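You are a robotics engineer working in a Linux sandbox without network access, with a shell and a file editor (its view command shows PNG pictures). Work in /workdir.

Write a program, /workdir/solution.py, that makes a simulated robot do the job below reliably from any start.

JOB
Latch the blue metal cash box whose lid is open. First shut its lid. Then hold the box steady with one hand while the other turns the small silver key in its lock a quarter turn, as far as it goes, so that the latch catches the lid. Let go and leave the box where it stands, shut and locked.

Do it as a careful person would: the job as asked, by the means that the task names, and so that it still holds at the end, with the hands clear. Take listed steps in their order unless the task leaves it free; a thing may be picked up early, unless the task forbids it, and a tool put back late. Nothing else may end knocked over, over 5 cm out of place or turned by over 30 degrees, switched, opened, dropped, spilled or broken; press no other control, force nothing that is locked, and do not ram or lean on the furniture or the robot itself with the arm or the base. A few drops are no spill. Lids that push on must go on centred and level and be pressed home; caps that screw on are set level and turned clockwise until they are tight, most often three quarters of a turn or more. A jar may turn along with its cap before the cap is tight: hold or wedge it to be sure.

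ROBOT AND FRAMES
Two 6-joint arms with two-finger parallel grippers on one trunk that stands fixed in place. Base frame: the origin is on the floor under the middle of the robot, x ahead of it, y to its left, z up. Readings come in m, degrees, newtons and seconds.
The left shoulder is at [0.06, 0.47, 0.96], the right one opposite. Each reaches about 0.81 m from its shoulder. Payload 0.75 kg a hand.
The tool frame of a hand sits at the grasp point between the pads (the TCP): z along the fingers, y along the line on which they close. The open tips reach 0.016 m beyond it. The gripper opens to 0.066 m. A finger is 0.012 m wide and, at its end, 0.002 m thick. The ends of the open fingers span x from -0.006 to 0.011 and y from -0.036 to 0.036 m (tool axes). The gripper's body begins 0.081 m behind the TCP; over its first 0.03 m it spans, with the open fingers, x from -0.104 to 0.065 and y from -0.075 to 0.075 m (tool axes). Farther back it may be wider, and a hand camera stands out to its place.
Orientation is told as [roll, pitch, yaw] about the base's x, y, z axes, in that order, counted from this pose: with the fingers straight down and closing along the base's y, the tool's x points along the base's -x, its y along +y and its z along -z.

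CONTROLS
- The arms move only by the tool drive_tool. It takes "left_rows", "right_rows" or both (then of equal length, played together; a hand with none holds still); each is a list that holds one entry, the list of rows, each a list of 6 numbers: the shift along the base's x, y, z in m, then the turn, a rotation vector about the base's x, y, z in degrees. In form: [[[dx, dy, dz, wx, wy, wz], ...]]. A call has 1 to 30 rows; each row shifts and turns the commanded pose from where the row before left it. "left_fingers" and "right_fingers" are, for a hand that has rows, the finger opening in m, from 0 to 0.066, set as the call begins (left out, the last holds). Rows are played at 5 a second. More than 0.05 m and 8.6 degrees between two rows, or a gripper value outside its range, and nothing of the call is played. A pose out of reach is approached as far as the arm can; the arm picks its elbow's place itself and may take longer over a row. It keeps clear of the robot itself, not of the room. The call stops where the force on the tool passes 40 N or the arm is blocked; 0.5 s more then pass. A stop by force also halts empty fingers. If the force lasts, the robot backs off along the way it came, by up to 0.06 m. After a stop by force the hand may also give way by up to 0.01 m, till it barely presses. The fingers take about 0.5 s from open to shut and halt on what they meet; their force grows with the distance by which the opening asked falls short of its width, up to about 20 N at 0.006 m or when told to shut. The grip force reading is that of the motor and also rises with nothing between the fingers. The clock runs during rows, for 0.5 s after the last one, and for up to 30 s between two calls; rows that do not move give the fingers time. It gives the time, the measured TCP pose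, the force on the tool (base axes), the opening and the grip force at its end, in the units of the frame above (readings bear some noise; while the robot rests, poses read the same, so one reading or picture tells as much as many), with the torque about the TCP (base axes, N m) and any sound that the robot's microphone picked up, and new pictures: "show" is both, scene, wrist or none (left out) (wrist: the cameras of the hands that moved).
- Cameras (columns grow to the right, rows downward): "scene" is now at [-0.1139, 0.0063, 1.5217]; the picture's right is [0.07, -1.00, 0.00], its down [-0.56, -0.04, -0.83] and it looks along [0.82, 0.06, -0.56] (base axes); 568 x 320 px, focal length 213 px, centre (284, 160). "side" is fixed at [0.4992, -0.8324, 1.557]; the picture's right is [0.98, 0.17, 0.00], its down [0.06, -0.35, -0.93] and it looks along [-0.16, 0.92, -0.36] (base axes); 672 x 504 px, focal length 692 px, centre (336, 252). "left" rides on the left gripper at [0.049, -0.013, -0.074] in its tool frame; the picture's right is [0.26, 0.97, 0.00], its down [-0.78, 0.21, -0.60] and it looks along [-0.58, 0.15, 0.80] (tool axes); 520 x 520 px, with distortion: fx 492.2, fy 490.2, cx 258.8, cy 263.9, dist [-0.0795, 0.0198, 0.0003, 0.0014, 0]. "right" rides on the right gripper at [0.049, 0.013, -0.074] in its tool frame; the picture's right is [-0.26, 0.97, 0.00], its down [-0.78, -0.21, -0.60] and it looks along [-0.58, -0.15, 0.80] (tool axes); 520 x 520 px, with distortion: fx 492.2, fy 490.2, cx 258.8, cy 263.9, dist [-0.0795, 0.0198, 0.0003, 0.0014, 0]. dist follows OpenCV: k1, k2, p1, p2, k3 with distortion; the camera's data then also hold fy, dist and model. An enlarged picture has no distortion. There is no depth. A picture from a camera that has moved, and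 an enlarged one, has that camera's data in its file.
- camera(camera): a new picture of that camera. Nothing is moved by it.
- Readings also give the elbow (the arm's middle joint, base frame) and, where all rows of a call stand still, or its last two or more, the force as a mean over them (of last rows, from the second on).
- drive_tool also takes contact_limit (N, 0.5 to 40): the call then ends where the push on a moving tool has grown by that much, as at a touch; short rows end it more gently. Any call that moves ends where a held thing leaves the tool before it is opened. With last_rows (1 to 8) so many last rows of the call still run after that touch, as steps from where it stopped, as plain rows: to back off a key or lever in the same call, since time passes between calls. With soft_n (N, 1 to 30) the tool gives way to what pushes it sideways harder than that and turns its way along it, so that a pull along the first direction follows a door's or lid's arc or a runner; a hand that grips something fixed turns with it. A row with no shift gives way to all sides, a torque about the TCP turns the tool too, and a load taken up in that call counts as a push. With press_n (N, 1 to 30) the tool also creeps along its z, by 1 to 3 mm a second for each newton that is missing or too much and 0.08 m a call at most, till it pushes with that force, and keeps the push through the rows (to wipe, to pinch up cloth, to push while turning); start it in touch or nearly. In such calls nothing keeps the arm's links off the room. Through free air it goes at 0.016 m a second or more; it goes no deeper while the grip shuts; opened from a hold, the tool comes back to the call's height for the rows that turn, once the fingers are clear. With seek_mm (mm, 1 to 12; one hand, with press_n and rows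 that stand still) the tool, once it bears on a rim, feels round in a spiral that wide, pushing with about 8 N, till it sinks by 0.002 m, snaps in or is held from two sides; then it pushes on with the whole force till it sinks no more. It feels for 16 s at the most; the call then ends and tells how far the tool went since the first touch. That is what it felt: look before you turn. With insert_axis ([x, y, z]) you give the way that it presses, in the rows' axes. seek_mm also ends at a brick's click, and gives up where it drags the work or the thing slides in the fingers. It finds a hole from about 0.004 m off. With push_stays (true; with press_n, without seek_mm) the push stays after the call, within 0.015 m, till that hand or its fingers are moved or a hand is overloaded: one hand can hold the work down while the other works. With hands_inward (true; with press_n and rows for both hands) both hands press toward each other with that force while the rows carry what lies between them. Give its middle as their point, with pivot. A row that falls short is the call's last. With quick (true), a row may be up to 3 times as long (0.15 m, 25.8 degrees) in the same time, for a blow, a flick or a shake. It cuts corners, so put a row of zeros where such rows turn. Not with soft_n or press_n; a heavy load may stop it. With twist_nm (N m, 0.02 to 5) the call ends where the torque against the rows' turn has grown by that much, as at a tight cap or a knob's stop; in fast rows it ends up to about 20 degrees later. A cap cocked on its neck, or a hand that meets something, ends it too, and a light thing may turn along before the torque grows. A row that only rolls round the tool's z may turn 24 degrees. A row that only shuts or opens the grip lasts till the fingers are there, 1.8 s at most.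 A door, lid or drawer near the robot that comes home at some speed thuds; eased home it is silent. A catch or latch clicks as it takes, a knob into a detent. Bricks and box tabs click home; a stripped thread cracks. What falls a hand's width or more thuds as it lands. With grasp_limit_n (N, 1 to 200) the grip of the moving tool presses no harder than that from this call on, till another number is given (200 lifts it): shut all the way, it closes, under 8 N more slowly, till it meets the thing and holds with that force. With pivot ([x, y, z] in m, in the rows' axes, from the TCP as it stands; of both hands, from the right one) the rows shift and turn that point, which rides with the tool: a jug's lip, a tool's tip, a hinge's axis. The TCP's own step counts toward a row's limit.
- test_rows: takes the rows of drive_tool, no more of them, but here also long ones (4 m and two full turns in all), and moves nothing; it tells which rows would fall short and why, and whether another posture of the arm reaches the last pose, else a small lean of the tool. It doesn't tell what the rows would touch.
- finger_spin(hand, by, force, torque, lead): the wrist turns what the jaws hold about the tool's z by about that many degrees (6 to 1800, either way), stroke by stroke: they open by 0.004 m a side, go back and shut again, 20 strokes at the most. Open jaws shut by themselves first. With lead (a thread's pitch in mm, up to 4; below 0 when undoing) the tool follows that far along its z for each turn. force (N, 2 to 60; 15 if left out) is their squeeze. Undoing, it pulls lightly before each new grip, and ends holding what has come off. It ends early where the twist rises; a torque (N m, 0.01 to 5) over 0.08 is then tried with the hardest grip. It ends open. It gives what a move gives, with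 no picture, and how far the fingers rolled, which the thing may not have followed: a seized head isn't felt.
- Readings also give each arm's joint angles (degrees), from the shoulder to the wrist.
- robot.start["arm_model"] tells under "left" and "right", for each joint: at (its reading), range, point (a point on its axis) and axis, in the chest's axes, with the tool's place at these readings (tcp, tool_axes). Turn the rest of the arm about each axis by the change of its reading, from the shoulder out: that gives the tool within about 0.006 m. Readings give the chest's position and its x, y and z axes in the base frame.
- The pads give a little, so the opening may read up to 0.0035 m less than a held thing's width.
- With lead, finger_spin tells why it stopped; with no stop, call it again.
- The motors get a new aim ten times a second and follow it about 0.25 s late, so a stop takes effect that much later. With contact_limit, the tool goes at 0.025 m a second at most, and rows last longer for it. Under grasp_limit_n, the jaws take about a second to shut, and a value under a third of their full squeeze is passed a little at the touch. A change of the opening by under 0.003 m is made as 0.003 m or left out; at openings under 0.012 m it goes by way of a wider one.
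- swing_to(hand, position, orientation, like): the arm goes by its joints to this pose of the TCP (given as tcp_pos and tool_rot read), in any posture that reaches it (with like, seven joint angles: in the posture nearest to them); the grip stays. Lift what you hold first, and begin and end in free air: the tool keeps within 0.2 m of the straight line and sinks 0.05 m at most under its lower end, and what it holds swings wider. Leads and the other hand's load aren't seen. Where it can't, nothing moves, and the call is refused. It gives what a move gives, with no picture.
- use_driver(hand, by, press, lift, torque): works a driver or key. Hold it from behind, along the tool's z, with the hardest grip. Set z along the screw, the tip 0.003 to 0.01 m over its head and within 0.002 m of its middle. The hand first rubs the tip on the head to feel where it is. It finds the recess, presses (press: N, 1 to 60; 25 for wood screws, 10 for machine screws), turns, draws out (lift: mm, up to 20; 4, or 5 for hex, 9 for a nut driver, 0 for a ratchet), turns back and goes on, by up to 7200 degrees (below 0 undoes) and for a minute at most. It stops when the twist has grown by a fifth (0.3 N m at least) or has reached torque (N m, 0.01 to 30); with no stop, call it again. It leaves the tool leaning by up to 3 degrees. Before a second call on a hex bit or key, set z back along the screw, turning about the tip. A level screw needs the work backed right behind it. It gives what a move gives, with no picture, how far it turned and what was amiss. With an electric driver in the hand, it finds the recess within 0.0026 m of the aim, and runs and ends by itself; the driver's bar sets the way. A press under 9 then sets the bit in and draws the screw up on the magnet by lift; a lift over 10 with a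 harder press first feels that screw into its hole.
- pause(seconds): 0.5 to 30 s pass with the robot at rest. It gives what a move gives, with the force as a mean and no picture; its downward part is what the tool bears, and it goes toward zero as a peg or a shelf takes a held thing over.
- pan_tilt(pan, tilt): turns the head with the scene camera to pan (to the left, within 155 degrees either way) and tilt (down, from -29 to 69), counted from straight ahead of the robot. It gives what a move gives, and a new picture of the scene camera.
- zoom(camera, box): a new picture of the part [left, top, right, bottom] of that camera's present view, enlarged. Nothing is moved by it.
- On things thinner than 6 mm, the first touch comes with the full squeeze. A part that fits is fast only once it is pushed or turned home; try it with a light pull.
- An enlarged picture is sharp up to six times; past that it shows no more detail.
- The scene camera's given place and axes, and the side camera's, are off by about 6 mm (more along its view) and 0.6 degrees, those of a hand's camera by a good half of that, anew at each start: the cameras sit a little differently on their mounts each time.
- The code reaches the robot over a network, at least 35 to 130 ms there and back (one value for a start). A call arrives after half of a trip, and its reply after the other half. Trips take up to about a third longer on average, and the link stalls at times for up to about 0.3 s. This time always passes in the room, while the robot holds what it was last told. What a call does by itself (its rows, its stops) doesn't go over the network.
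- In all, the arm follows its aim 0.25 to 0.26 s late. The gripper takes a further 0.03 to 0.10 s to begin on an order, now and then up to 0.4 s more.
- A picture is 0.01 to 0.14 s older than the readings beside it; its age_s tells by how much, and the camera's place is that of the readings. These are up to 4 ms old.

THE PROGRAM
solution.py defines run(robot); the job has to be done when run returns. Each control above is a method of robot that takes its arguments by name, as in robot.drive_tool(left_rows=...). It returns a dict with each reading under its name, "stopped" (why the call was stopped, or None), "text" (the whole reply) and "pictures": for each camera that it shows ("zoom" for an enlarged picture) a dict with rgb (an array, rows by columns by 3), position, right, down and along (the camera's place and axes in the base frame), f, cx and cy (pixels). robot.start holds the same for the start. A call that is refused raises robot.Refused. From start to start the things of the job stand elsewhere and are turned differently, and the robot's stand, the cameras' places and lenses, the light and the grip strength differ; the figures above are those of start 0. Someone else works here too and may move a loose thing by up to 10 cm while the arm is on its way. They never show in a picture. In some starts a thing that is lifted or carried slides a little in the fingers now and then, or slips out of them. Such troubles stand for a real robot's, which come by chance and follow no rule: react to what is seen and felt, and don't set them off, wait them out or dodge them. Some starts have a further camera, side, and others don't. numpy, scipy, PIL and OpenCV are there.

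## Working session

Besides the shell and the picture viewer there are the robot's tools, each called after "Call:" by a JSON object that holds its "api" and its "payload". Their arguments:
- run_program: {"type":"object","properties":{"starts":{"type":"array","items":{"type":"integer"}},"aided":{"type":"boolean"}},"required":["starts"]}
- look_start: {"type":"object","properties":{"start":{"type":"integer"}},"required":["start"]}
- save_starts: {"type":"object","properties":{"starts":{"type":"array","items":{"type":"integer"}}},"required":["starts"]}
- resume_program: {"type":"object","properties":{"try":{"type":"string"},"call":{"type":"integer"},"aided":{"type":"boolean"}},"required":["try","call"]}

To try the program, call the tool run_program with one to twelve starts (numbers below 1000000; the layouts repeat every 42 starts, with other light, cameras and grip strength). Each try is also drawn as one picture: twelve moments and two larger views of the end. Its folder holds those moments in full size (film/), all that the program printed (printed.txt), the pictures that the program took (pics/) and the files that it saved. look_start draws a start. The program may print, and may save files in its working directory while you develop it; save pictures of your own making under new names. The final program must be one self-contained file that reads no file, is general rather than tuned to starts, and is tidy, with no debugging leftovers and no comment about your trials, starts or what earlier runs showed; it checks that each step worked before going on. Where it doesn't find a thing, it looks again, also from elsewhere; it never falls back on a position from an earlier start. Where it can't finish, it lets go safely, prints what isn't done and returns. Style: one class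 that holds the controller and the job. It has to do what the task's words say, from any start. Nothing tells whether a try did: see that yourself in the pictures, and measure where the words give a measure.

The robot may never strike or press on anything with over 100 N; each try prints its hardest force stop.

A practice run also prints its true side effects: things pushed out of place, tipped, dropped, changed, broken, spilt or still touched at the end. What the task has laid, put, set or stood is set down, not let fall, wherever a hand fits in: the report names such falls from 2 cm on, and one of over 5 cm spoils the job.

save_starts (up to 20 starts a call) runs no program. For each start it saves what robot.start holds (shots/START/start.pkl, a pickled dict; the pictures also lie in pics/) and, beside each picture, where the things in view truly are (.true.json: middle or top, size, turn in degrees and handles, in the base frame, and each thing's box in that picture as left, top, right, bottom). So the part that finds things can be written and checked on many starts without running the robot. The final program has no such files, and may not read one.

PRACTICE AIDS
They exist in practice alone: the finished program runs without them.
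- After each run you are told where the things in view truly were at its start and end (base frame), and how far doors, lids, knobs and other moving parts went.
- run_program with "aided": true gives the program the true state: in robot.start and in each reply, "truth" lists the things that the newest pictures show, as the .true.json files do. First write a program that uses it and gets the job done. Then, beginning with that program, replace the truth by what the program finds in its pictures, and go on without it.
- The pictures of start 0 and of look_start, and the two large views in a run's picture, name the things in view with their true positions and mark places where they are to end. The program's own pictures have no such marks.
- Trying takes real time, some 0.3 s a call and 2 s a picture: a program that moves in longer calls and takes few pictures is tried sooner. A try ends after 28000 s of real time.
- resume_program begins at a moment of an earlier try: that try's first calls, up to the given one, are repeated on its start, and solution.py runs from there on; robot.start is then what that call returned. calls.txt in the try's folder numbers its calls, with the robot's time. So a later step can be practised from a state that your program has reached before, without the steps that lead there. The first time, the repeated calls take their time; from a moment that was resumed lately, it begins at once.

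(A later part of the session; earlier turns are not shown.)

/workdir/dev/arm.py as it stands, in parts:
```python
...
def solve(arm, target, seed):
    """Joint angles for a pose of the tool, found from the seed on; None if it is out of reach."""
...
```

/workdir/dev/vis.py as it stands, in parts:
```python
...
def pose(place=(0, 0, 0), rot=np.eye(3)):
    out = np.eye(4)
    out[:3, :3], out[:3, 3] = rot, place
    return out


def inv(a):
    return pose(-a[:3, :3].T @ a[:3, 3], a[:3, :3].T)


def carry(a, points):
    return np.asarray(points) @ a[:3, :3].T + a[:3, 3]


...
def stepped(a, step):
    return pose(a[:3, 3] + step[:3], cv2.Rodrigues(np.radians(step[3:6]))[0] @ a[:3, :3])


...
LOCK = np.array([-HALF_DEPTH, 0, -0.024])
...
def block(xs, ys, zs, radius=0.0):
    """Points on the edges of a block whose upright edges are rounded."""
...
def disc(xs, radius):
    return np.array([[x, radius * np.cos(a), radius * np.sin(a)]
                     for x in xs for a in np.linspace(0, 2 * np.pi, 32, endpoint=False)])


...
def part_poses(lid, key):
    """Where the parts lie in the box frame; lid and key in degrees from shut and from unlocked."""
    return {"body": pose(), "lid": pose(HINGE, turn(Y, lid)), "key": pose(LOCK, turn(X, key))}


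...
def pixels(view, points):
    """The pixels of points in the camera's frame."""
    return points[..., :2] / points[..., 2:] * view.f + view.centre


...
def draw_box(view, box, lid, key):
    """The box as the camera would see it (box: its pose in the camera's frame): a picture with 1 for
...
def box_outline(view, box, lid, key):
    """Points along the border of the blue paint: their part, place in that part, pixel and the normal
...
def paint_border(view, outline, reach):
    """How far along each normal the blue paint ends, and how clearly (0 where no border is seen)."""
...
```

```bash
cd /workdir/dev && cat job.py hooks.py off.py t11.py build.sh
```

```text
    # ------------------------------------------------------------ planning

    def plan(self, hand, path, cost=0.0, style=None):
        """The ways for this arm to keep to a path of (pose in the box frame, lid angle) pairs."""
        arm, poses = self.arm[hand], [self.box @ place for place, _ in path]
        for first in postures(arm, poses[0]):
            chain = follow(arm, poses, first)
            if chain is None:
                continue
            room = min(self.clearance(hand, joints, FAR_AWAY, lid, BEHIND_FINGERS) for joints, (_, lid) in zip(chain, path))
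            if room > 0.003:
                effort = strain(arm, chain) + 400 * max(0.02 - room, 0) + np.abs(first - self.joints(hand)).max() / 40
                yield SimpleNamespace(hand=hand, style=style, entry=poses[0], chain=chain, cost=cost + effort)

    def plan_lid(self):
        """The easiest way to bring the lid down."""
        plans = []
        for hand, side in zip(HANDS, (1, -1)):
            for style in itertools.product([side], (-45, -35, -25, -12, 0, 15), (-15, 0, 12, 25)):
                path = [(before_lid(style, self.lid, -0.06), self.lid)]
                path += [(lid_grip(style, angle), angle) for angle in np.linspace(self.lid, 6, 11)]
                plans += self.plan(hand, path, (abs(style[1]) + abs(style[2] - 6)) / 6, style)
        if not plans:
            raise Failed("the lid is out of reach")
        return min(plans, key=lambda plan: plan.cost)

    def plan_locking(self):
        """The easiest pair of ways for one hand to hold the box and the other to turn the key."""
        pairs = []
        for holder, turner, side in zip(HANDS, HANDS[::-1], (1, -1)):
            path = [(key_grip(self.key, *away), 0) for away in ((0.07, 0.04), (0.05, 0), (0.02, 0))]
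            path += [(key_grip(angle), 0) for angle in np.linspace(self.key, 110, 5)]
            for turning in self.plan(turner, path):
                taken = np.vstack([arm_balls(self.arm[turner], joints) for joints in turning.chain])
                for style in itertools.product([side], HOLD_SPOTS, (45, 60, 75, 90, 105), (25, 35, 45, 60), (0, 180)):
                    path = [(hold_grip(style, height), 0) for height in (0.06, 0.03, 0)]
                    for holding in self.plan(holder, path, (60 - style[3]) / 5 + 4 * HOLD_SPOTS.index(style[1]), style):
                        room = min(ball_gap(arm_balls(self.arm[holder], joints), taken) for joints in holding.chain)
                        if room > 0.02:
                            pairs.append((holding.cost + turning.cost + 300 * max(0.07 - room, 0), holding, turning))
        if not pairs:
            raise Failed("the hands cannot reach the lid and the key together")
        return min(pairs, key=lambda pair: pair[0])[1:]

    # ------------------------------------------------------------ the job

    def approach(self, plan):
        """Brings a hand to the start of its way, by a place from which it has seen the whole box."""
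        hand = plan.hand
        self.set_fingers(hand, WIDE)
        for joints in self.viewpoints(hand, plan.chain[0])[:5]:
            if self.travel(hand, joints):
                self.watch_box()
                if self.look(hand, lid_doubt=3):
                    break
        else:
            raise Failed(f"the {hand} hand gets no view of the box")
        entry = solve(self.arm[hand], plan.entry, plan.chain[0])
        if entry is None or not self.travel(hand, entry):
            raise Failed(f"the {hand} hand finds no free way to the box")

    def close_in(self, hand, target, shift=0.0025, speed=0.06):
        """Moves the hand to a pose in the box frame, and corrects it by what its camera sees there."""
        for _ in range(4):
            self.settle(hand, self.box @ target, shift, speed)
            before = self.tool(hand)
            if not self.look(hand):
                raise Failed(f"the {hand} hand has lost sight of the box")
            if np.linalg.norm(gap(before, self.tool(hand))[:3]) < 2 * shift:
                return
        raise Failed(f"the {hand} hand does not come to rest at the box")

    def back_out(self, hand):
        """Opens the fingers as far as need be and takes the hand away from the box."""
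        while self.way_out[hand]:
            opening, shift, speed = self.way_out[hand].pop(0)
            if opening:
                self.set_fingers(hand, opening)
            self.move(hand, pose(self.box[:3, :3] @ shift) @ self.tool(hand), speed)

    def shut_lid(self):
        """Takes the lid between the open fingers from its side, leads it down and lets it slide home."""
        if self.lid < 25:
            return
        plan = self.plan_lid()
        hand, style, side = plan.hand, plan.style, plan.style[0]
        self.approach(plan)
        self.way_out[hand] = [(None, [0, side * 0.03, 0], 0.015), (None, [0, side * 0.05, 0.03], 0.06)]
        self.close_in(hand, before_lid(style, self.lid, -0.025), 0.003)
        self.settle(hand, self.box @ before_lid(style, self.lid, 0.016), 0.003, 0.04)
        self.set_fingers(hand, ROUND_LID)
        angle = self.lid - 5
        for goal, opening in ((75, ROUND_LID), (45, ROUND_LID), (25, 0.06), (12, 0.06)):
            if goal < angle:
                way = [self.box @ lid_grip(style, a, opening=opening) for a in np.arange(angle - 2, goal - 1, -2)]
                self.lead(hand, way, fingers=opening)
                self.lid = angle = goal
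                if goal < 60:
                    self.look(hand, lid_doubt=6)
        self.settle(hand, self.box @ lid_grip(style, 8, opening=0.06), 0.003, 0.02)
        self.back_out(hand)
        self.lid = 0.0
        if not self.look(hand, lid_doubt=4):
            self.find_box()
        if self.lid > 25:
            raise Failed("the lid is still open")

    def hold_box(self, plan):
        """Sets the shut fingers on the lid and leaves them pressing on it."""
        hand = plan.hand
        self.set_fingers(hand, 0.0)
        self.way_out[hand] = [(None, [0, 0, 0.09], 0.05)]
        self.settle(hand, self.box @ hold_grip(plan.style, 0.015), 0.004, 0.05)
        for _ in range(4):
            before = self.tool(hand)
            self.lead(hand, [], rest=8, press_n=8, insert_axis=[0, 0, -1], push_stays=True)
            if np.linalg.norm(gap(before, self.tool(hand))[:3]) < 0.002:
                break
        if not self.holds_box(hand):
            raise Failed("the hand does not come to bear on the lid")

    def holds_box(self, hand):
        tip = carry(inv(self.box) @ self.tool(hand), [PAD_X, 0, TIP_Z])
        on_lid = abs(tip[0]) < HALF_DEPTH and abs(tip[1]) < HALF_WIDTH and abs(tip[2] - LID_HEIGHT) < 0.02
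        return on_lid and hand + "_still pressing with" in self.last

    def turn_key(self, hand):
        """Pinches the bow of the key and rolls the wrist until the key's stop pries the fingers apart."""
        self.set_fingers(hand, ROUND_KEY)
        self.way_out[hand] = [(ROUND_KEY, [-0.035, 0, 0.005], 0.03), (None, [-0.03, 0, 0.04], 0.06)]
        self.close_in(hand, key_grip(self.key, 0.022), 0.002, 0.04)
        self.settle(hand, self.box @ key_grip(self.key), 0.0025, 0.02)
        self.lead(hand, [], fingers=0.0, rest=4)
        if not 0.002 < self.opening(hand) < 0.008:
            raise Failed("the fingers have not caught the key")
        angle, narrowest = self.key, self.opening(hand)
        while angle < 115:
            steps = [4.0] * max(int((80 - angle) / 4), 1)
            before = self.read_pose(hand)
            rolls = [self.aim[hand] @ pose(rot=turn(Z, roll)) for roll in np.cumsum(steps)]
            if self.play(hand, rolls, rest=1):
                raise Failed("the hand was stopped while it turned the key")
            angle += rotvec(before[:3, :3].T @ self.read_pose(hand)[:3, :3])[2]
            narrowest = min(narrowest, self.opening(hand))
            self.note_turn(hand, angle)
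            if narrowest < 0.0015:
                raise Failed("the key has slipped out of the fingers")
            if angle > 85 and self.opening(hand) > narrowest + 0.0007:
                return
        raise Failed("the key does not come to a stop")

    def lock(self):
        """Holds the box down with one hand and turns the key with the other."""
        holding, turning = self.plan_locking()
        self.approach(turning)
        self.approach(holding)
        self.way_out[turning.hand] = [(None, [-0.02, 0, 0.04], 0.06)]
        self.look(turning.hand, lid_doubt=3, key_doubt=5)
        self.hold_box(holding)
        self.close_in(turning.hand, key_grip(self.key, 0.05), 0.003)
        if self.lid > 3:
            raise Failed("the lid does not shut fully")
        self.turn_key(turning.hand)
        self.key = 90.0
        held = self.holds_box(holding.hand)
        self.set_fingers(turning.hand, ROUND_KEY)
        self.look(turning.hand, key_doubt=10)
        self.move(turning.hand, pose(self.box[:3, :3] @ [-0.035, 0, 0.005]) @ self.tool(turning.hand), 0.03)
        self.way_out[turning.hand].pop(0)
        self.look(turning.hand, key_doubt=10)
        self.back_out(turning.hand)
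        self.back_out(holding.hand)

    def let_go(self):
        """Takes both hands away from the box and back to where they began."""
        for hand in sorted(HANDS, key=lambda hand: -len(self.way_out[hand])):
            self.back_out(hand)
        for hand in sorted(HANDS, key=lambda hand: -self.tool(hand)[2, 3]):
            if np.abs(self.joints(hand) - self.home[hand]).max() > 5:
                self.travel(hand, self.home[hand])

    def run(self):
        self.find_box()
        self.shut_lid()
        self.lock()
        self.let_go()


import pickle,time
np.set_printoptions(precision=4,suppress=True,linewidth=220)
def overlay(view,fit=None,gamma=.75):
    im=(255*(view.rgb[:,:,::-1]/255.).clip(0,1)**gamma).astype(np.uint8).copy()
    e=cv2.morphologyEx(view.hidden,cv2.MORPH_GRADIENT,np.ones((2,2),np.uint8))>0; im[e]=(0,160,160)
    if fit is not None:
        for p,a in zip(fit.outline.at,fit.agrees): cv2.circle(im,tuple(np.round(p*8).astype(int)),6,(0,255,0) if a else (0,0,255),-1,shift=3)
    return im
_track=track_box
def track_box(view,state,cov,reach):
    f=_track(view,state,cov,reach)
    if f: f.state=state(f.x)
    return f
MM=np.array([1e3,1e3,1e3,1,1,1])
class Dev(CashBoxJob):
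    n=0; fits=[]; verbose=False
    def __init__(s,robot):
        s.known=set(robot.start); super().__init__(robot)
    def call(s,control,**a):
        try: r=super().call(control,**a)
        except s.robot.Refused as e:
            print('   REFUSED',control,e,{k:v for k,v in a.items() if 'rows' not in k}); raise
        s.n+=1
        snd={k:v for k,v in r.items() if k not in s.known and k not in('text','pictures','stopped','taken') and 'times;' not in k and 'allow a turn' not in k and 'mean force' not in k and 'still pressing' not in k}
        open('texts.txt','a').write(f'==== {s.n} {control}\n'+r['text']+'\n')
        if snd or r['stopped']: print('   call',s.n,control,'t',s.now['clock'],'stopped:',r['stopped'],snd)
        return r
    def note_turn(s,h,angle): print('   turn %.1f'%angle,'w',s.opening(h),'M',s.now[h+'_moment'],s.truth().get('key'))
    def settle(s,h,target,*a,**k):
        n=s.n
        try: super().settle(h,target,*a,**k)
        finally: s.rep(h,f'settle({s.n-n})',target)
    def lead(s,h,targets,**k):
        j0,r0,a0=s.joints(h),s.read_pose(h),s.aim[h]
        try: super().lead(h,targets,**k)
        finally:
            arm=s.model[h]; j=s.joints(h)
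            pickle.dump(dict(n=s.n,h=h,j0=j0,j1=j,lead0=joint_step(arm,j0,gap(r0,a0)),lead1=joint_step(arm,j,gap(s.read_pose(h),s.aim[h])),rows=len(targets),err=gap(targets[-1],s.tool(h)) if targets else None,opts=list(k),F=s.now[h+'_wrist_force']),open('moves.pkl','ab'))
            if 'fingers' in k and targets: s.rep(h,'arc',targets[-1])
            if 'press_n' in k: s.rep(h,'press')
    def approach(s,p):
        print('PLAN',p.hand,p.style,round(p.cost),p.chain[0].round(),p.chain[-1].round()); super().approach(p); s.rep(p.hand,'entry',p.entry)
    def save(s,name,**extra):
        d={k:v for k,v in s.__dict__.items() if k!='robot'}; d['n']=s.n; d.update(extra); pickle.dump(d,open(name+'.pkl','wb')); print('SAVED',name,'call',s.n)
    @classmethod
    def load(c,robot,path):
        s=c.__new__(c); s.__dict__.update(pickle.load(open(path,'rb'))); s.robot=robot; return s
    def truth(s):
        t={x['name']:x for x in s.now.get('truth',[])}
        return {k[9:] or 'box':(v['now'] if 'now' in v else v['centre']+[v['yaw']]) for k,v in t.items() if k.startswith('cash')}
    def note(s,what,view,fit):
        im=overlay(view,fit); cv2.putText(im,f'{s.n} {what}',(5,im.shape[0]-8),0,.6,(255,255,255),2); cv2.imwrite(f'fit_{s.n:03d}.jpg',im)
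        if fit is None: print('  ',s.n,what,'no fit'); return
        s.fits.append(dict(n=s.n,what=what,state=fit.state,match=fit.match,truth=s.truth(),f=view.f,centre=view.centre,rgb=view.rgb.astype(np.float16),hidden=view.hidden))
        pickle.dump(s.fits.pop(),open(f'fit_{s.n:03d}.pkl','wb'))
        if what=='place': print('  ',s.n,what,round(fit.match,2),len(fit.agrees),fit.box[:3,3],'yaw %.1f lid %.1f'%(rotvec(fit.box[:3,:3])[2],fit.lid),s.truth())
        else:
            h=what.split()[1]; c=s.correction(h,s.joints(h))
            print('  ',s.n,what,round(fit.match,2),len(fit.agrees),'change',(c@fit.x[:12]*MM).round(1),'sd',(np.sqrt(np.diag(c@fit.covariance[:12,:12]@c.T))*MM).round(1)[:3],'lid %.1f key %.1f'%fit.state[1:],s.truth())
    def rep(s,h,tag,target=None):
        T=s.tool(h); print(tag,h,'n',s.n,'t',s.now['clock'],'inbox',(carry(inv(s.box),T[:3,3])*1e3).round(1),'' if target is None else ('err',(gap(target,T)*MM).round(1).tolist()),'F',s.now[h+'_wrist_force'],'M',s.now[h+'_moment'],'w',s.opening(h),'q',s.joints(h).round())

def run(robot):
    J=Dev(robot)
    try: J.run()
    finally: print('END',J.n,J.now['clock'],J.truth())
# offline: a fake robot from a saved start
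import pickle, json
src=''.join(open('/workdir/dev/'+f).read() for f in ('vis.py','arm.py','grips.py','ctl.py'))
import os
if os.path.exists('/workdir/dev/job.py'): src+=open('/workdir/dev/job.py').read()
exec(src)
np.set_printoptions(precision=3,suppress=True,linewidth=220)
class Fake:
    class Refused(Exception): pass
    def __init__(s,n): s.start=pickle.load(open(f'/workdir/shots/{n}/start.pkl','rb'))
def truebox(n):
    import glob
    f=sorted(glob.glob(f'/workdir/shots/{n}/**/*scene.true.json',recursive=True))[0]
    t=json.load(open(f)); t=t if isinstance(t,list) else t.get('things',t)
    b=[x for x in t if x['name']=='cash box' or x['name']=='cash_box'][0]
    return pose(np.array(b['centre'])+[0,0,.026],turn(Z,b['yaw']+90))
def job(n):
    global fit_mount
    fit_mount=lambda v,m,o:(m,1.0)
    J=CashBoxJob(Fake(n)); J.box=truebox(n); J.lid=105.; return J
exec(open('off.py').read())
import time,sys
for n in (0,2,3,4,5,6,8,15,19,23,25,26,27,28,31,32,37):
    J=job(n); t=time.time()
    p=J.plan_lid(); t1=time.time()-t
    out=f'{n:2d} {J.box[:2,3]} {rotvec(J.box[:3,:3])[2]:4.0f} '
    out+=f'{p.hand[0]} {p.style} {p.cost:.0f} {p.chain[0].round()} {p.chain[-1].round()} V{len(J.viewpoints(p.hand,p.chain[0]))}'
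    J.lid=0; t=time.time(); a,b=J.plan_locking(); 
    out+=f' | hold {a.hand[0]} {a.style} {a.cost:.0f} {a.chain[0].round()} {a.chain[-1].round()} V{len(J.viewpoints(a.hand,a.chain[0]))} key {b.cost:.0f} V{len(J.viewpoints(b.hand,b.chain[0]))}'
    print(out,f'{t1:.1f} {time.time()-t:.1f}')
cd /workdir/dev && cat vis.py arm.py grips.py ctl.py job.py hooks.py $@ > ../solution.py
```

```bash
cd /workdir && ls runs | tail -20; for d in runs/014_*; do echo $d; ls $d | tr '\n' ' '; echo; done; cat runs/014_start2/printed.txt
```

```text
004_start0
005_start0
006_start0
007_start0
007_start2
007_start7
008_start0
009_start0
010_start0
011_start0
012_start0
013_start0
014_start0
014_start15
014_start2
014_start3
runs/014_start0
calls.txt film film.png fit_002.jpg fit_002.pkl fit_007.jpg fit_007.pkl fit_008.jpg fit_008.pkl fit_011.jpg fit_011.pkl fit_020.jpg fit_020.pkl fit_022.jpg fit_022.pkl fit_024.jpg fit_024.pkl fit_028.jpg fit_028.pkl fit_035.jpg fit_035.pkl fit_036.jpg fit_036.pkl fit_040.jpg fit_040.pkl fit_041.jpg fit_041.pkl fit_044.jpg fit_044.pkl fit_051.jpg fit_051.pkl fit_054.jpg fit_054.pkl fit_063.jpg fit_063.pkl fit_065.jpg fit_065.pkl moves.pkl pics printed.txt solution.py texts.txt 
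runs/014_start15
calls.txt film film.png fit_002.jpg fit_002.pkl fit_007.jpg fit_007.pkl fit_008.jpg fit_008.pkl fit_011.jpg fit_011.pkl fit_015.jpg fit_015.pkl fit_025.jpg fit_025.pkl fit_027.jpg fit_027.pkl fit_029.jpg fit_029.pkl fit_033.jpg fit_033.pkl fit_041.jpg fit_041.pkl fit_042.jpg fit_042.pkl fit_048.jpg fit_048.pkl fit_049.jpg fit_049.pkl fit_051.jpg fit_051.pkl fit_060.jpg fit_060.pkl fit_063.jpg fit_063.pkl fit_074.jpg fit_074.pkl fit_076.jpg fit_076.pkl moves.pkl pics printed.txt solution.py texts.txt 
runs/014_start2
calls.txt film film.png fit_002.jpg fit_002.pkl fit_008.jpg fit_008.pkl fit_009.jpg fit_009.pkl fit_012.jpg fit_012.pkl fit_017.jpg fit_017.pkl fit_019.jpg fit_019.pkl fit_021.jpg fit_021.pkl fit_025.jpg fit_025.pkl fit_027.jpg fit_027.pkl fit_032.jpg fit_032.pkl fit_033.jpg fit_033.pkl fit_038.jpg fit_038.pkl fit_039.jpg fit_039.pkl fit_041.jpg fit_041.pkl fit_042.jpg fit_042.pkl fit_044.jpg fit_044.pkl fit_053.jpg fit_053.pkl fit_057.jpg fit_057.pkl fit_067.jpg fit_067.pkl fit_069.jpg fit_069.pkl moves.pkl pics printed.txt solution.py texts.txt 
runs/014_start3
calls.txt film film.png fit_002.jpg fit_002.pkl fit_007.jpg fit_007.pkl fit_008.jpg fit_008.pkl fit_012.jpg fit_012.pkl fit_018.jpg fit_018.pkl fit_020.jpg fit_020.pkl fit_022.jpg fit_022.pkl fit_026.jpg fit_026.pkl fit_033.jpg fit_033.pkl fit_034.jpg fit_034.pkl fit_038.jpg fit_038.pkl fit_039.jpg fit_039.pkl fit_042.jpg fit_042.pkl fit_050.jpg fit_050.pkl fit_053.jpg fit_053.pkl fit_063.jpg fit_063.pkl fit_065.jpg fit_065.pkl moves.pkl pics printed.txt solution.py texts.txt 
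   2 place 0.89 271 [ 0.5834 -0.0225  1.0054] yaw -46.1 lid 104.7 {'lid': 105.0, 'box': [0.578, -0.002, 0.994, -135.0], 'key': 90.0}
PLAN right (-1, 15, -15) 15 [ 11.  18. 107. 134.  68.  49.] [37. 18. 91. 63. 25. 23.]
   REFUSED swing_to it found no way there; nothing moved {'hand': 'right', 'position': [0.5366157690004333, -0.25748764407971736, 1.0840315257185744], 'like': [5.425102553056145, 18.186343410045655, 0.0, 108.54715915004415, 118.94814633285144, 72.15319029065543, 57.017579508983566], 'orientation': [-133.358718346948, 74.35060979742612, 111.12136441444288]}
   8 place 0.9 270 [ 0.5831 -0.0225  1.0058] yaw -46.2 lid 104.7 {'lid': 105.0, 'box': [0.578, -0.002, 0.994, -135.0], 'key': 90.0}
   9 look right 0.92 220 change [  2.3 -30.9  -9.6   1.1   0.9  -2.1] sd [1.2 1.8 3. ] lid 105.4 key 0.0 {'lid': 105.0, 'box': [0.578, -0.002, 0.994, -135.0], 'key': 90.0}
entry right n 10 t 10.6 inbox [ 137.8 -171.9  101.7] ('err', [-1.4, -1.0, -9.0, -0.4, 0.9, 0.1]) F [-14.7, -5.0, 0.4] M [0.11, -0.22, 0.32] w 0.066 q [ 14.  18. 105. 134.  65.  49.]
settle(1) right n 11 t 12.2 inbox [ 129.8 -134.7  111.7] ('err', [0.0, 0.7, -0.7, 0.0, 0.3, -0.0]) F [-16.5, -6.9, 0.4] M [0.12, -0.32, 0.29] w 0.066 q [ 18.  22.  97. 136.  60.  50.]
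   12 look right 0.8 305 change [ 1.1 -1.7  0.9  0.2 -0.   0.1] sd [0.8 1.3 0.4] lid 105.9 key -0.0 {'lid': 105.0, 'box': [0.578, -0.002, 0.994, -135.0], 'key': 90.0}
settle(1) right n 13 t 14.6 inbox [121.3 -94.  113.8] ('err', [0.5, -0.4, -1.1, -0.0, 0.1, -0.1]) F [-17.5, -8.6, -1.1] M [0.1, -0.34, 0.3] w 0.066 q [ 21.  28.  88. 138.  55.  50.]
arc right n 15 t 19.4 inbox [ 67.  -93.8 110.2] ('err', [4.1, 0.7, -12.5, -0.4, 1.1, -0.1]) F [19.2, 7.0, -3.3] M [0.29, -0.14, 0.27] w 0.042 q [ 25.  24.  89. 124.  50.  31.]
arc right n 16 t 23.1 inbox [  1.9 -94.6  93.8] ('err', [-1.6, 0.9, -6.1, -0.9, 0.4, 0.4]) F [-1.5, -1.7, -10.3] M [0.23, 0.05, 0.39] w 0.0422 q [30. 21. 86. 97. 42. 26.]
   17 look right 0.74 211 change [-1.3  5.1  1.9 -0.6 -0.2  0.2] sd [0.6 0.8 0.5] lid 39.9 key 0.0 {'lid': 40.1, 'box': [0.578, -0.002, 0.994, -135.0], 'key': 90.0}
arc right n 18 t 26.0 inbox [-25.8 -87.8  74.7] ('err', [-0.9, 0.1, -0.5, -0.1, 0.2, 0.2]) F [3.3, -0.8, -7.4] M [0.1, 0.25, 0.32] w 0.0605 q [34. 20. 82. 73. 37. 31.]
   19 look right 0.81 221 change [ 1.3  3.3 -0.4  0.1 -0.6  0.1] sd [0.8 1.  1. ] lid 23.1 key 0.0 {'lid': 23.0, 'box': [0.578, -0.002, 0.994, -135.0], 'key': 90.0}
arc right n 20 t 28.1 inbox [-38.6 -86.1  52.6] ('err', [0.4, 0.1, 0.7, -0.1, 0.3, 0.1]) F [17.7, 9.6, -0.9] M [0.05, 0.32, 0.32] w 0.0605 q [37. 20. 83. 59. 31. 34.]
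   21 look right 0.72 232 change [-0.2  0.8 -1.2 -0.1  0.1 -0.1] sd [0.8 0.8 1.3] lid 11.5 key 0.0 {'lid': 11.1, 'box': [0.579, -0.001, 0.994, -135.0], 'key': 90.0}
settle(1) right n 22 t 29.8 inbox [-43.7 -86.9  39.5] ('err', [-0.9, 0.2, -2.1, -0.4, -0.6, 0.1]) F [17.6, 12.2, -2.0] M [0.05, 0.38, 0.33] w 0.0605 q [39. 20. 84. 55. 27. 33.]
   call 23 drive_tool t 32.8 stopped: None {'heard': 'thud'}
   25 look right 0.54 270 change [-1.5 -1.7 -2.2 -0.4 -0.2 -0.2] sd [0.7 1.5 0.9] lid -0.7 key 0.0 {'lid': -0.0, 'box': [0.579, -0.002, 0.994, -135.0], 'key': 90.0}
   27 place 0.85 143 [ 0.5892 -0.0213  1.001 ] yaw -44.9 lid 0.5 {'lid': -0.0, 'box': [0.579, -0.002, 0.994, -135.0], 'key': 90.0}
PLAN left None 7 [ 40.  12. 117.  -9. -31.  97.] [ 42.  28. 102.  -6. -32. -15.]
   32 place 0.87 135 [ 0.5883 -0.0214  1.0017] yaw -45.0 lid 0.3 {'lid': -0.0, 'box': [0.579, -0.002, 0.994, -135.0], 'key': 90.0}
   33 look left 0.88 353 change [ 14.1  -7.2 -26.   -0.3   0.2  -0.3] sd [0.8 1.1 0.7] lid 0.6 key 0.1 {'lid': -0.0, 'box': [0.579, -0.002, 0.994, -135.0], 'key': 90.0}
entry left n 34 t 44.8 inbox [-170.8    3.     2.2] ('err', [1.0, 0.4, -24.1, 0.9, 1.7, -0.5]) F [3.9, -0.8, -9.1] M [-0.2, -0.32, -0.09] w 0.066 q [ 41.   8. 119.  -9. -28.  98.]
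PLAN right (-1, (-0.012, 0.045), 105, 35, 0) 7 [ 36.  29.  55.  26.  47. -35.] [ 36.  29.  66.  33.  37. -44.]
   38 place 0.91 141 [ 0.588  -0.0214  1.0019] yaw -45.1 lid 0.3 {'lid': -0.0, 'box': [0.579, -0.002, 0.994, -135.0], 'key': 90.0}
   39 look right 0.55 230 change [ 8.6 -3.  -7.4 -1.8  0.1 -0.5] sd [0.8 0.7 0.9] lid -0.1 key 0.1 {'lid': -0.0, 'box': [0.579, -0.002, 0.994, -135.0], 'key': 90.0}
   41 place 0.9 161 [ 0.5873 -0.0216  1.0023] yaw -45.1 lid 0.3 {'lid': -0.0, 'box': [0.579, -0.002, 0.994, -135.0], 'key': 90.0}
   42 look right 0.69 234 change [ 6.1 -3.9 -8.3 -1.4  0.1 -0.6] sd [1.5 1.6 1.9] lid -1.6 key 0.1 {'lid': -0.0, 'box': [0.579, -0.002, 0.994, -135.0], 'key': 90.0}
entry right n 43 t 53.0 inbox [ -8.4 -57.   82.8] ('err', [-0.7, -2.1, -13.4, -2.8, 0.6, -0.2]) F [-19.0, -13.8, -7.2] M [-0.29, 0.24, 0.16] w 0.066 q [ 37.  29.  56.  25.  48. -34.]
   44 look left 0.8 312 change [-1.5 -0.1 -0.2 -0.9  0.3 -0.4] sd [0.7 1.  0.7] lid -1.1 key -0.3 {'lid': -0.0, 'box': [0.579, -0.002, 0.994, -135.0], 'key': 90.0}
settle(3) right n 48 t 58.9 inbox [ -7.9 -54.4  50.7] ('err', [1.5, -0.6, -0.4, -0.1, 0.1, -0.2]) F [-3.2, -0.6, -9.2] M [0.24, -0.25, -0.22] w 0.0 q [ 36.  28.  64.  33.  40. -41.]
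press right n 49 t 61.2 inbox [ -7.8 -55.1  37.8]  F [18.3, 14.0, 5.3] M [-0.24, 0.28, 0.28] w 0.0 q [ 36.  28.  68.  36.  36. -46.]
press right n 50 t 63.5 inbox [ -7.7 -56.   37.2]  F [15.5, 10.9, 12.6] M [-0.12, 0.21, 0.31] w 0.0 q [ 36.  27.  71.  40.  33. -50.]
settle(2) left n 52 t 66.2 inbox [-151.1    1.7  -16.4] ('err', [0.0, -0.5, 0.1, 0.2, -0.1, -0.2]) F [-8.4, 7.2, 1.9] M [0.14, 0.22, 0.09] w 0.066 q [ 42.  14. 116.  -5. -32.  92.]
   53 look left 0.88 320 change [ 2.3 -2.5 -0.4  0.5 -0.1  0.6] sd [0.6 0.6 0.3] lid 0.3 key -0.2 {'lid': -0.0, 'box': [0.579, -0.002, 0.994, -135.0], 'key': 90.0}
settle(2) left n 56 t 70.8 inbox [-124.1    1.5  -22. ] ('err', [-0.6, -0.1, -1.6, 0.3, 0.3, -0.1]) F [-11.8, 7.9, 1.5] M [0.0, 0.1, 0.09] w 0.0299 q [ 41.  18. 111.  -6. -31.  94.]
   57 look left 0.86 316 change [ 0.9 -1.7  0.7 -0.1  0.1  0.1] sd [0.5 0.3 0.2] lid 0.3 key -0.2 {'lid': -0.0, 'box': [0.579, -0.002, 0.994, -135.0], 'key': 90.0}
settle(1) left n 58 t 73.2 inbox [-101.4    3.3  -22.9] ('err', [1.3, 0.5, 0.5, -0.1, 0.1, 0.0]) F [-12.7, 10.2, 1.3] M [-0.34, -0.27, 0.01] w 0.0299 q [ 41.  22. 106.  -7. -30.  95.]
   turn 79.4 w 0.0033 M [-0.51, -0.3, 0.0] 10.4
   turn 83.7 w 0.0033 M [-0.09, 0.01, -0.06] 6.2
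   turn 87.7 w 0.0033 M [0.01, 0.2, 0.06] 2.1
   turn 90.6 w 0.0031 M [-0.51, -0.06, -0.11] -0.0
   turn 93.6 w 0.0035 M [-0.86, 0.05, 0.0] -0.0
   turn 97.6 w 0.0044 M [-0.74, 0.24, 0.05] -0.0
   67 look left 0.9 356 change [-0.   0.4 -0.4  2.5  2.   0.5] sd [0.5 0.5 0.2] lid -0.7 key 90.2 {'lid': -0.0, 'box': [0.58, -0.002, 0.994, -135.0], 'key': 0.0}
   69 look left 0.97 298 change [-1.3  1.5  1.8  1.2  1.1  0.1] sd [0.9 0.9 0.4] lid -1.0 key 88.3 {'lid': -0.0, 'box': [0.58, -0.002, 0.994, -135.0], 'key': 0.0}
END 76 101.4 {'lid': -0.0, 'box': [0.58, -0.002, 0.994, -135.0], 'key': 0.0}
```

```bash
cd /workdir && cat dev/mont.py; python3 dev/mont.py /tmp/m.png 3 runs/014_start2/fit_025.jpg runs/014_start2/fit_039.jpg runs/014_start2/fit_042.jpg runs/014_start2/fit_021.jpg runs/014_start2/fit_012.jpg runs/014_start2/fit_057.jpg
```

```text
import sys
from PIL import Image
out=sys.argv[1]; cols=int(sys.argv[2]); fs=sys.argv[3:]
ims=[Image.open(f).convert('RGB') for f in fs]
w=max(i.width for i in ims); h=max(i.height for i in ims)
W=Image.new('RGB',(w*cols,h*((len(ims)+cols-1)//cols)))
for i,im in enumerate(ims): W.paste(im,((i%cols)*w,(i//cols)*h))
W.save(out)
```

View /tmp/m.png

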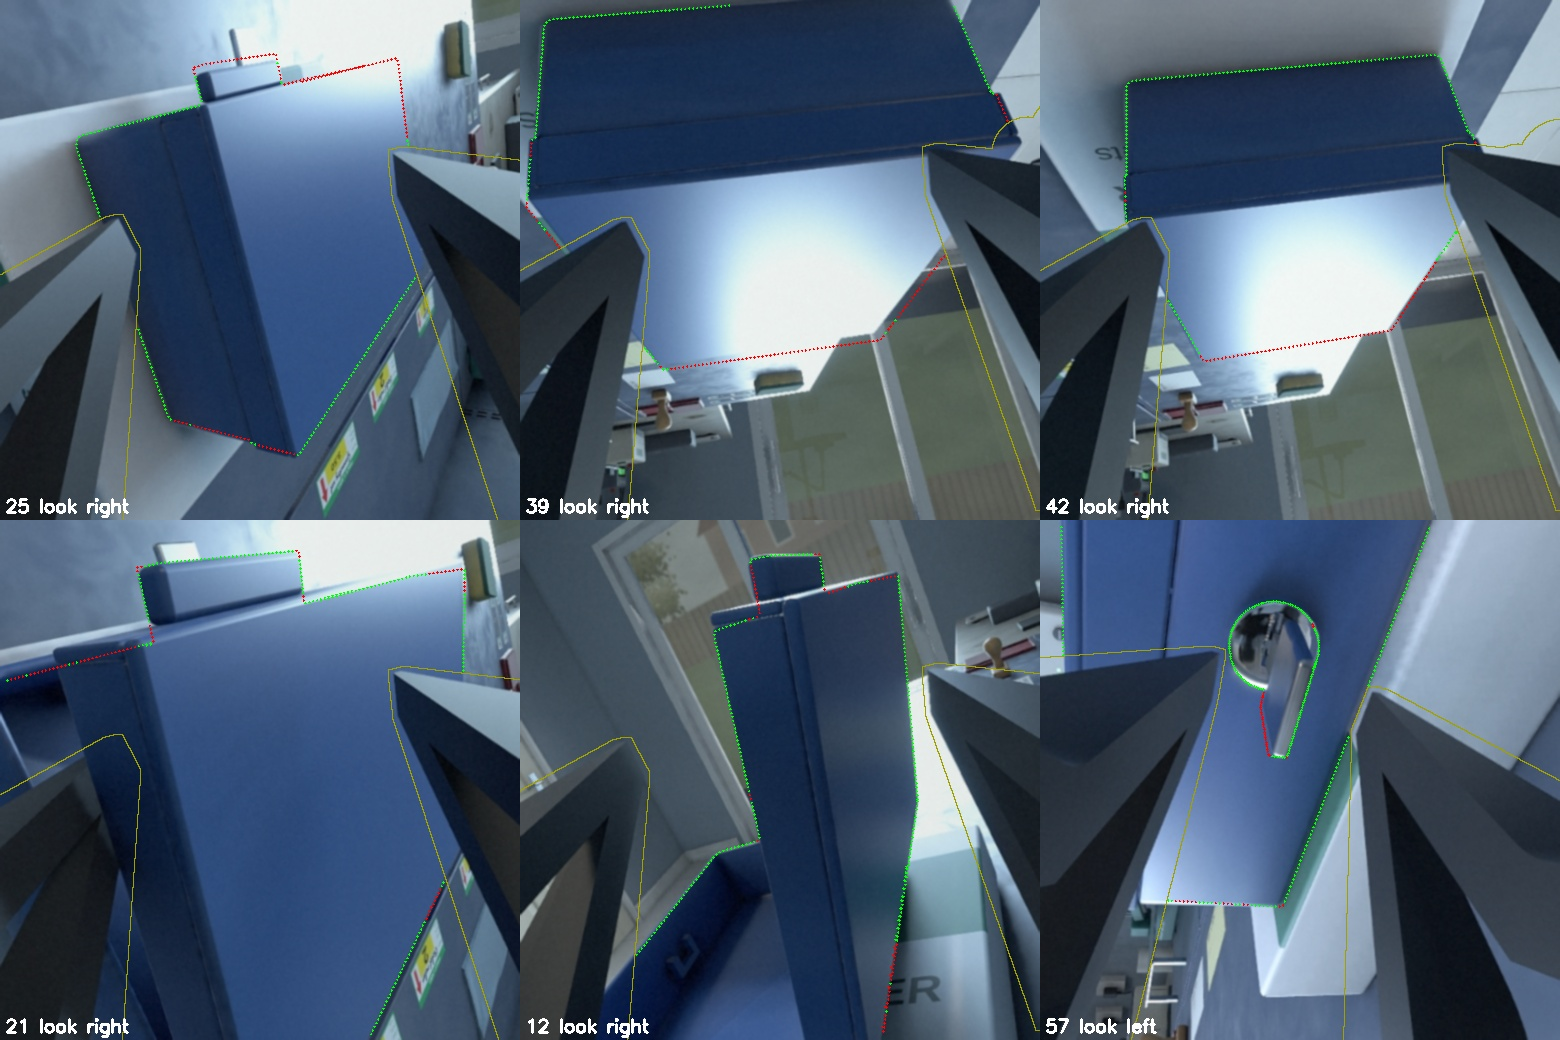

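```bash
cd /workdir/dev && cat > cal.py <<'EOF'
exec(open('vis.py').read())
import pickle,glob
np.set_printoptions(precision=4,suppress=True,linewidth=220)
names='hd hw bh br lx0 lx1 lw lz0 lz1 lr tx ty0 ty1 tz0 tz1 dr dx bw bt be hx hz lockz'.split()
p0=np.array([.075,.105,.052,.005,-.152,-.002,.105,0,.024,.002,-.167,-.084,-.03,.005,.011,.011,-.003,.011,.002,.033,.077,0,-.024])
def setp(p):
    global SOLIDS,HINGE,LOCK
    d=SimpleNamespace(**dict(zip(names,p)))
    HINGE=np.array([d.hx,0,d.hz]); LOCK=np.array([-d.hd,0,d.lockz])
    SOLIDS=(("body", block((-d.hd,d.hd),(-d.hw,d.hw),(-d.bh,0),d.br)),
    ("lid", block((d.lx0,d.lx1),(-d.lw,d.lw),(d.lz0,d.lz1),d.lr)),
    ("lid", block((d.tx,-0.152),(d.ty0,d.ty1),(d.tz0,d.tz1))),
    ("key", disc((d.dx,0),d.dr)),
    ("key", block((-0.013, 0), (-0.004, 0.004), (-0.001, 0.001))),
    ("key", block((-d.be,-0.012),(-d.bw,d.bw),(-d.bt,d.bt))))
def load():
    out=[]
    for f in sorted(glob.glob('/workdir/runs/01[1-9]_*/fit_*.pkl')):
        d=pickle.load(open(f,'rb'))
        if d['match']<.5: continue
        rgb=d['rgb'].astype(np.float32)
        d['view']=SimpleNamespace(rgb=rgb,blue=np.log((rgb[...,2]+8)/(rgb[...,1]+8)),f=d['f'],centre=d['centre'],size=np.array(rgb.shape[1::-1]),hidden=d['hidden']); d['file']=f
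        out.append(d)
    return out
def dist_to_hulls(view,box,lid,key,at,which):
    _,hulls=draw_box(view,box,lid,key)
    return hulls
if __name__=='__main__':
    D=[d for d in load() if d['what']!='place' and 'lid' in d['truth']]
    print(len(D))
    from scipy.optimize import least_squares
    def hull_pts(view,box,lid,key):
        parts=part_poses(lid,key); out=[]
        for part,points in SOLIDS:
            seen=carry(box@parts[part],points); ahead=seen[:,2]>.015
            out.append(cv2.convexHull(pixels(view,seen[ahead]).astype(np.float32)) if ahead.sum()>3 else None)
        return out
    def sd(h,pts):
        h=h[:,0].astype(float); e=np.roll(h,-1,0)-h; L=np.linalg.norm(e,axis=1); ok=L>1e-3; n=e[ok][:,::-1]*[1,-1]/L[ok,None]
        return ((pts[:,None]-h[ok])*n).sum(2).max(1)
    p=p0.copy()
    for d in D: d['box']=d['state'][0].copy(); d['lid']=max(d['truth']['lid'],0); d['key']=90-d['truth']['key']
    prior=np.full(len(p),.002); prior[[0,1,2,20,21]]=[.0001,.0001,.0005,.001,.001]
    for it in range(5):
        setp(p); H=np.diag(1/prior**2); g=-(p-p0)/prior**2; keep=[]; tot=[];ms=[]
        for d in D:
            v=d['view']; o=box_outline(v,d['box'],d['lid'],d['key'])
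            if o is None or len(o.at)<40: continue
            off,cl=paint_border(v,o,6 if it<2 else 4); pts=o.at+o.normal*off[:,None]
            hs=hull_pts(v,d['box'],d['lid'],d['key'])
            own=np.argmin([np.abs(sd(h,o.at)) if h is not None else np.full(len(o.at),1e9) for h in hs],0)
            def res(box):
                hs=hull_pts(v,box,d['lid'],d['key']); r=np.zeros(len(pts))
                for k in set(own): r[own==k]=sd(hs[k],pts[own==k])
                return r
            r=res(d['box']); ms.append(((np.abs(r)<2)&(cl>.2)).mean())
            steps=np.eye(6)*[2e-4,2e-4,2e-4,.1,.1,.1]
            Jx=np.array([(res(d['box']@stepped(pose(),s))-res(d['box']@stepped(pose(),-s)))/2/s.sum() for s in steps]).T
            Jp=[]
            for k in range(len(p)):
                q=p.copy(); q[k]+=1e-4; setp(q); Jp.append((res(d['box'])-r)/1e-4)
            setp(p); Jp=np.array(Jp).T
            w=cl/(1+(r/2)**2)/16
            A=Jx.T@(Jx*w[:,None])+np.diag(1/np.array([.005]*3+[2]*3)**2); B=Jx.T@(Jp*w[:,None]); gx=-Jx.T@(w*r)
            H+=Jp.T@(Jp*w[:,None])-B.T@np.linalg.solve(A,B); g+=-Jp.T@(w*r)-B.T@np.linalg.solve(A,gx)
            keep.append((d,A,B,gx)); tot.append(np.abs(r[cl>.5]))
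        dp=np.linalg.solve(H,g); p+=dp
        for d,A,B,gx in keep: d['box']=d['box']@stepped(pose(),np.linalg.solve(A,gx-B@dp))
        print(it,'median res',np.median(np.concatenate(tot)).round(3),'match',np.mean(ms).round(3))
    s=np.sqrt(np.diag(np.linalg.inv(H)))
    for n,a,b,c in zip(names,p0,p,s): print(n,a*1e3,round(b*1e3,2),'+-',round(c*1e3,2))
EOF
time python3 cal.py
```

```text
71
0 median res 0.567 match 0.746
1 median res 0.575 match 0.805
2 median res 0.709 match 0.774
3 median res 0.588 match 0.814
4 median res 0.613 match 0.81
hd 75.0 75.05 +- 0.09
hw 105.0 105.0 +- 0.09
bh 52.0 51.45 +- 0.31
br 5.0 3.41 +- 0.42
lx0 -152.0 -153.2 +- 0.36
lx1 -2.0 -2.78 +- 0.32
lw 105.0 106.0 +- 0.26
lz0 0.0 0.59 +- 0.28
lz1 24.0 22.79 +- 0.26
lr 2.0 -0.88 +- 0.7
tx -167.0 -164.54 +- 0.37
ty0 -84.0 -84.38 +- 0.76
ty1 -30.0 -30.05 +- 1.16
tz0 5.0 4.5 +- 0.61
tz1 11.0 11.12 +- 0.58
dr 11.0 11.2 +- 0.07
dx -3.0 -2.4 +- 0.36
bw 11.0 10.62 +- 0.12
bt 2.0 1.45 +- 0.05
be 33.0 32.03 +- 0.28
hx 77.0 77.22 +- 0.27
hz 0.0 0.76 +- 0.31
lockz -24.0 -23.95 +- 0.29
real	0m15.208s
user	0m14.735s
sys	0m0.497s
```

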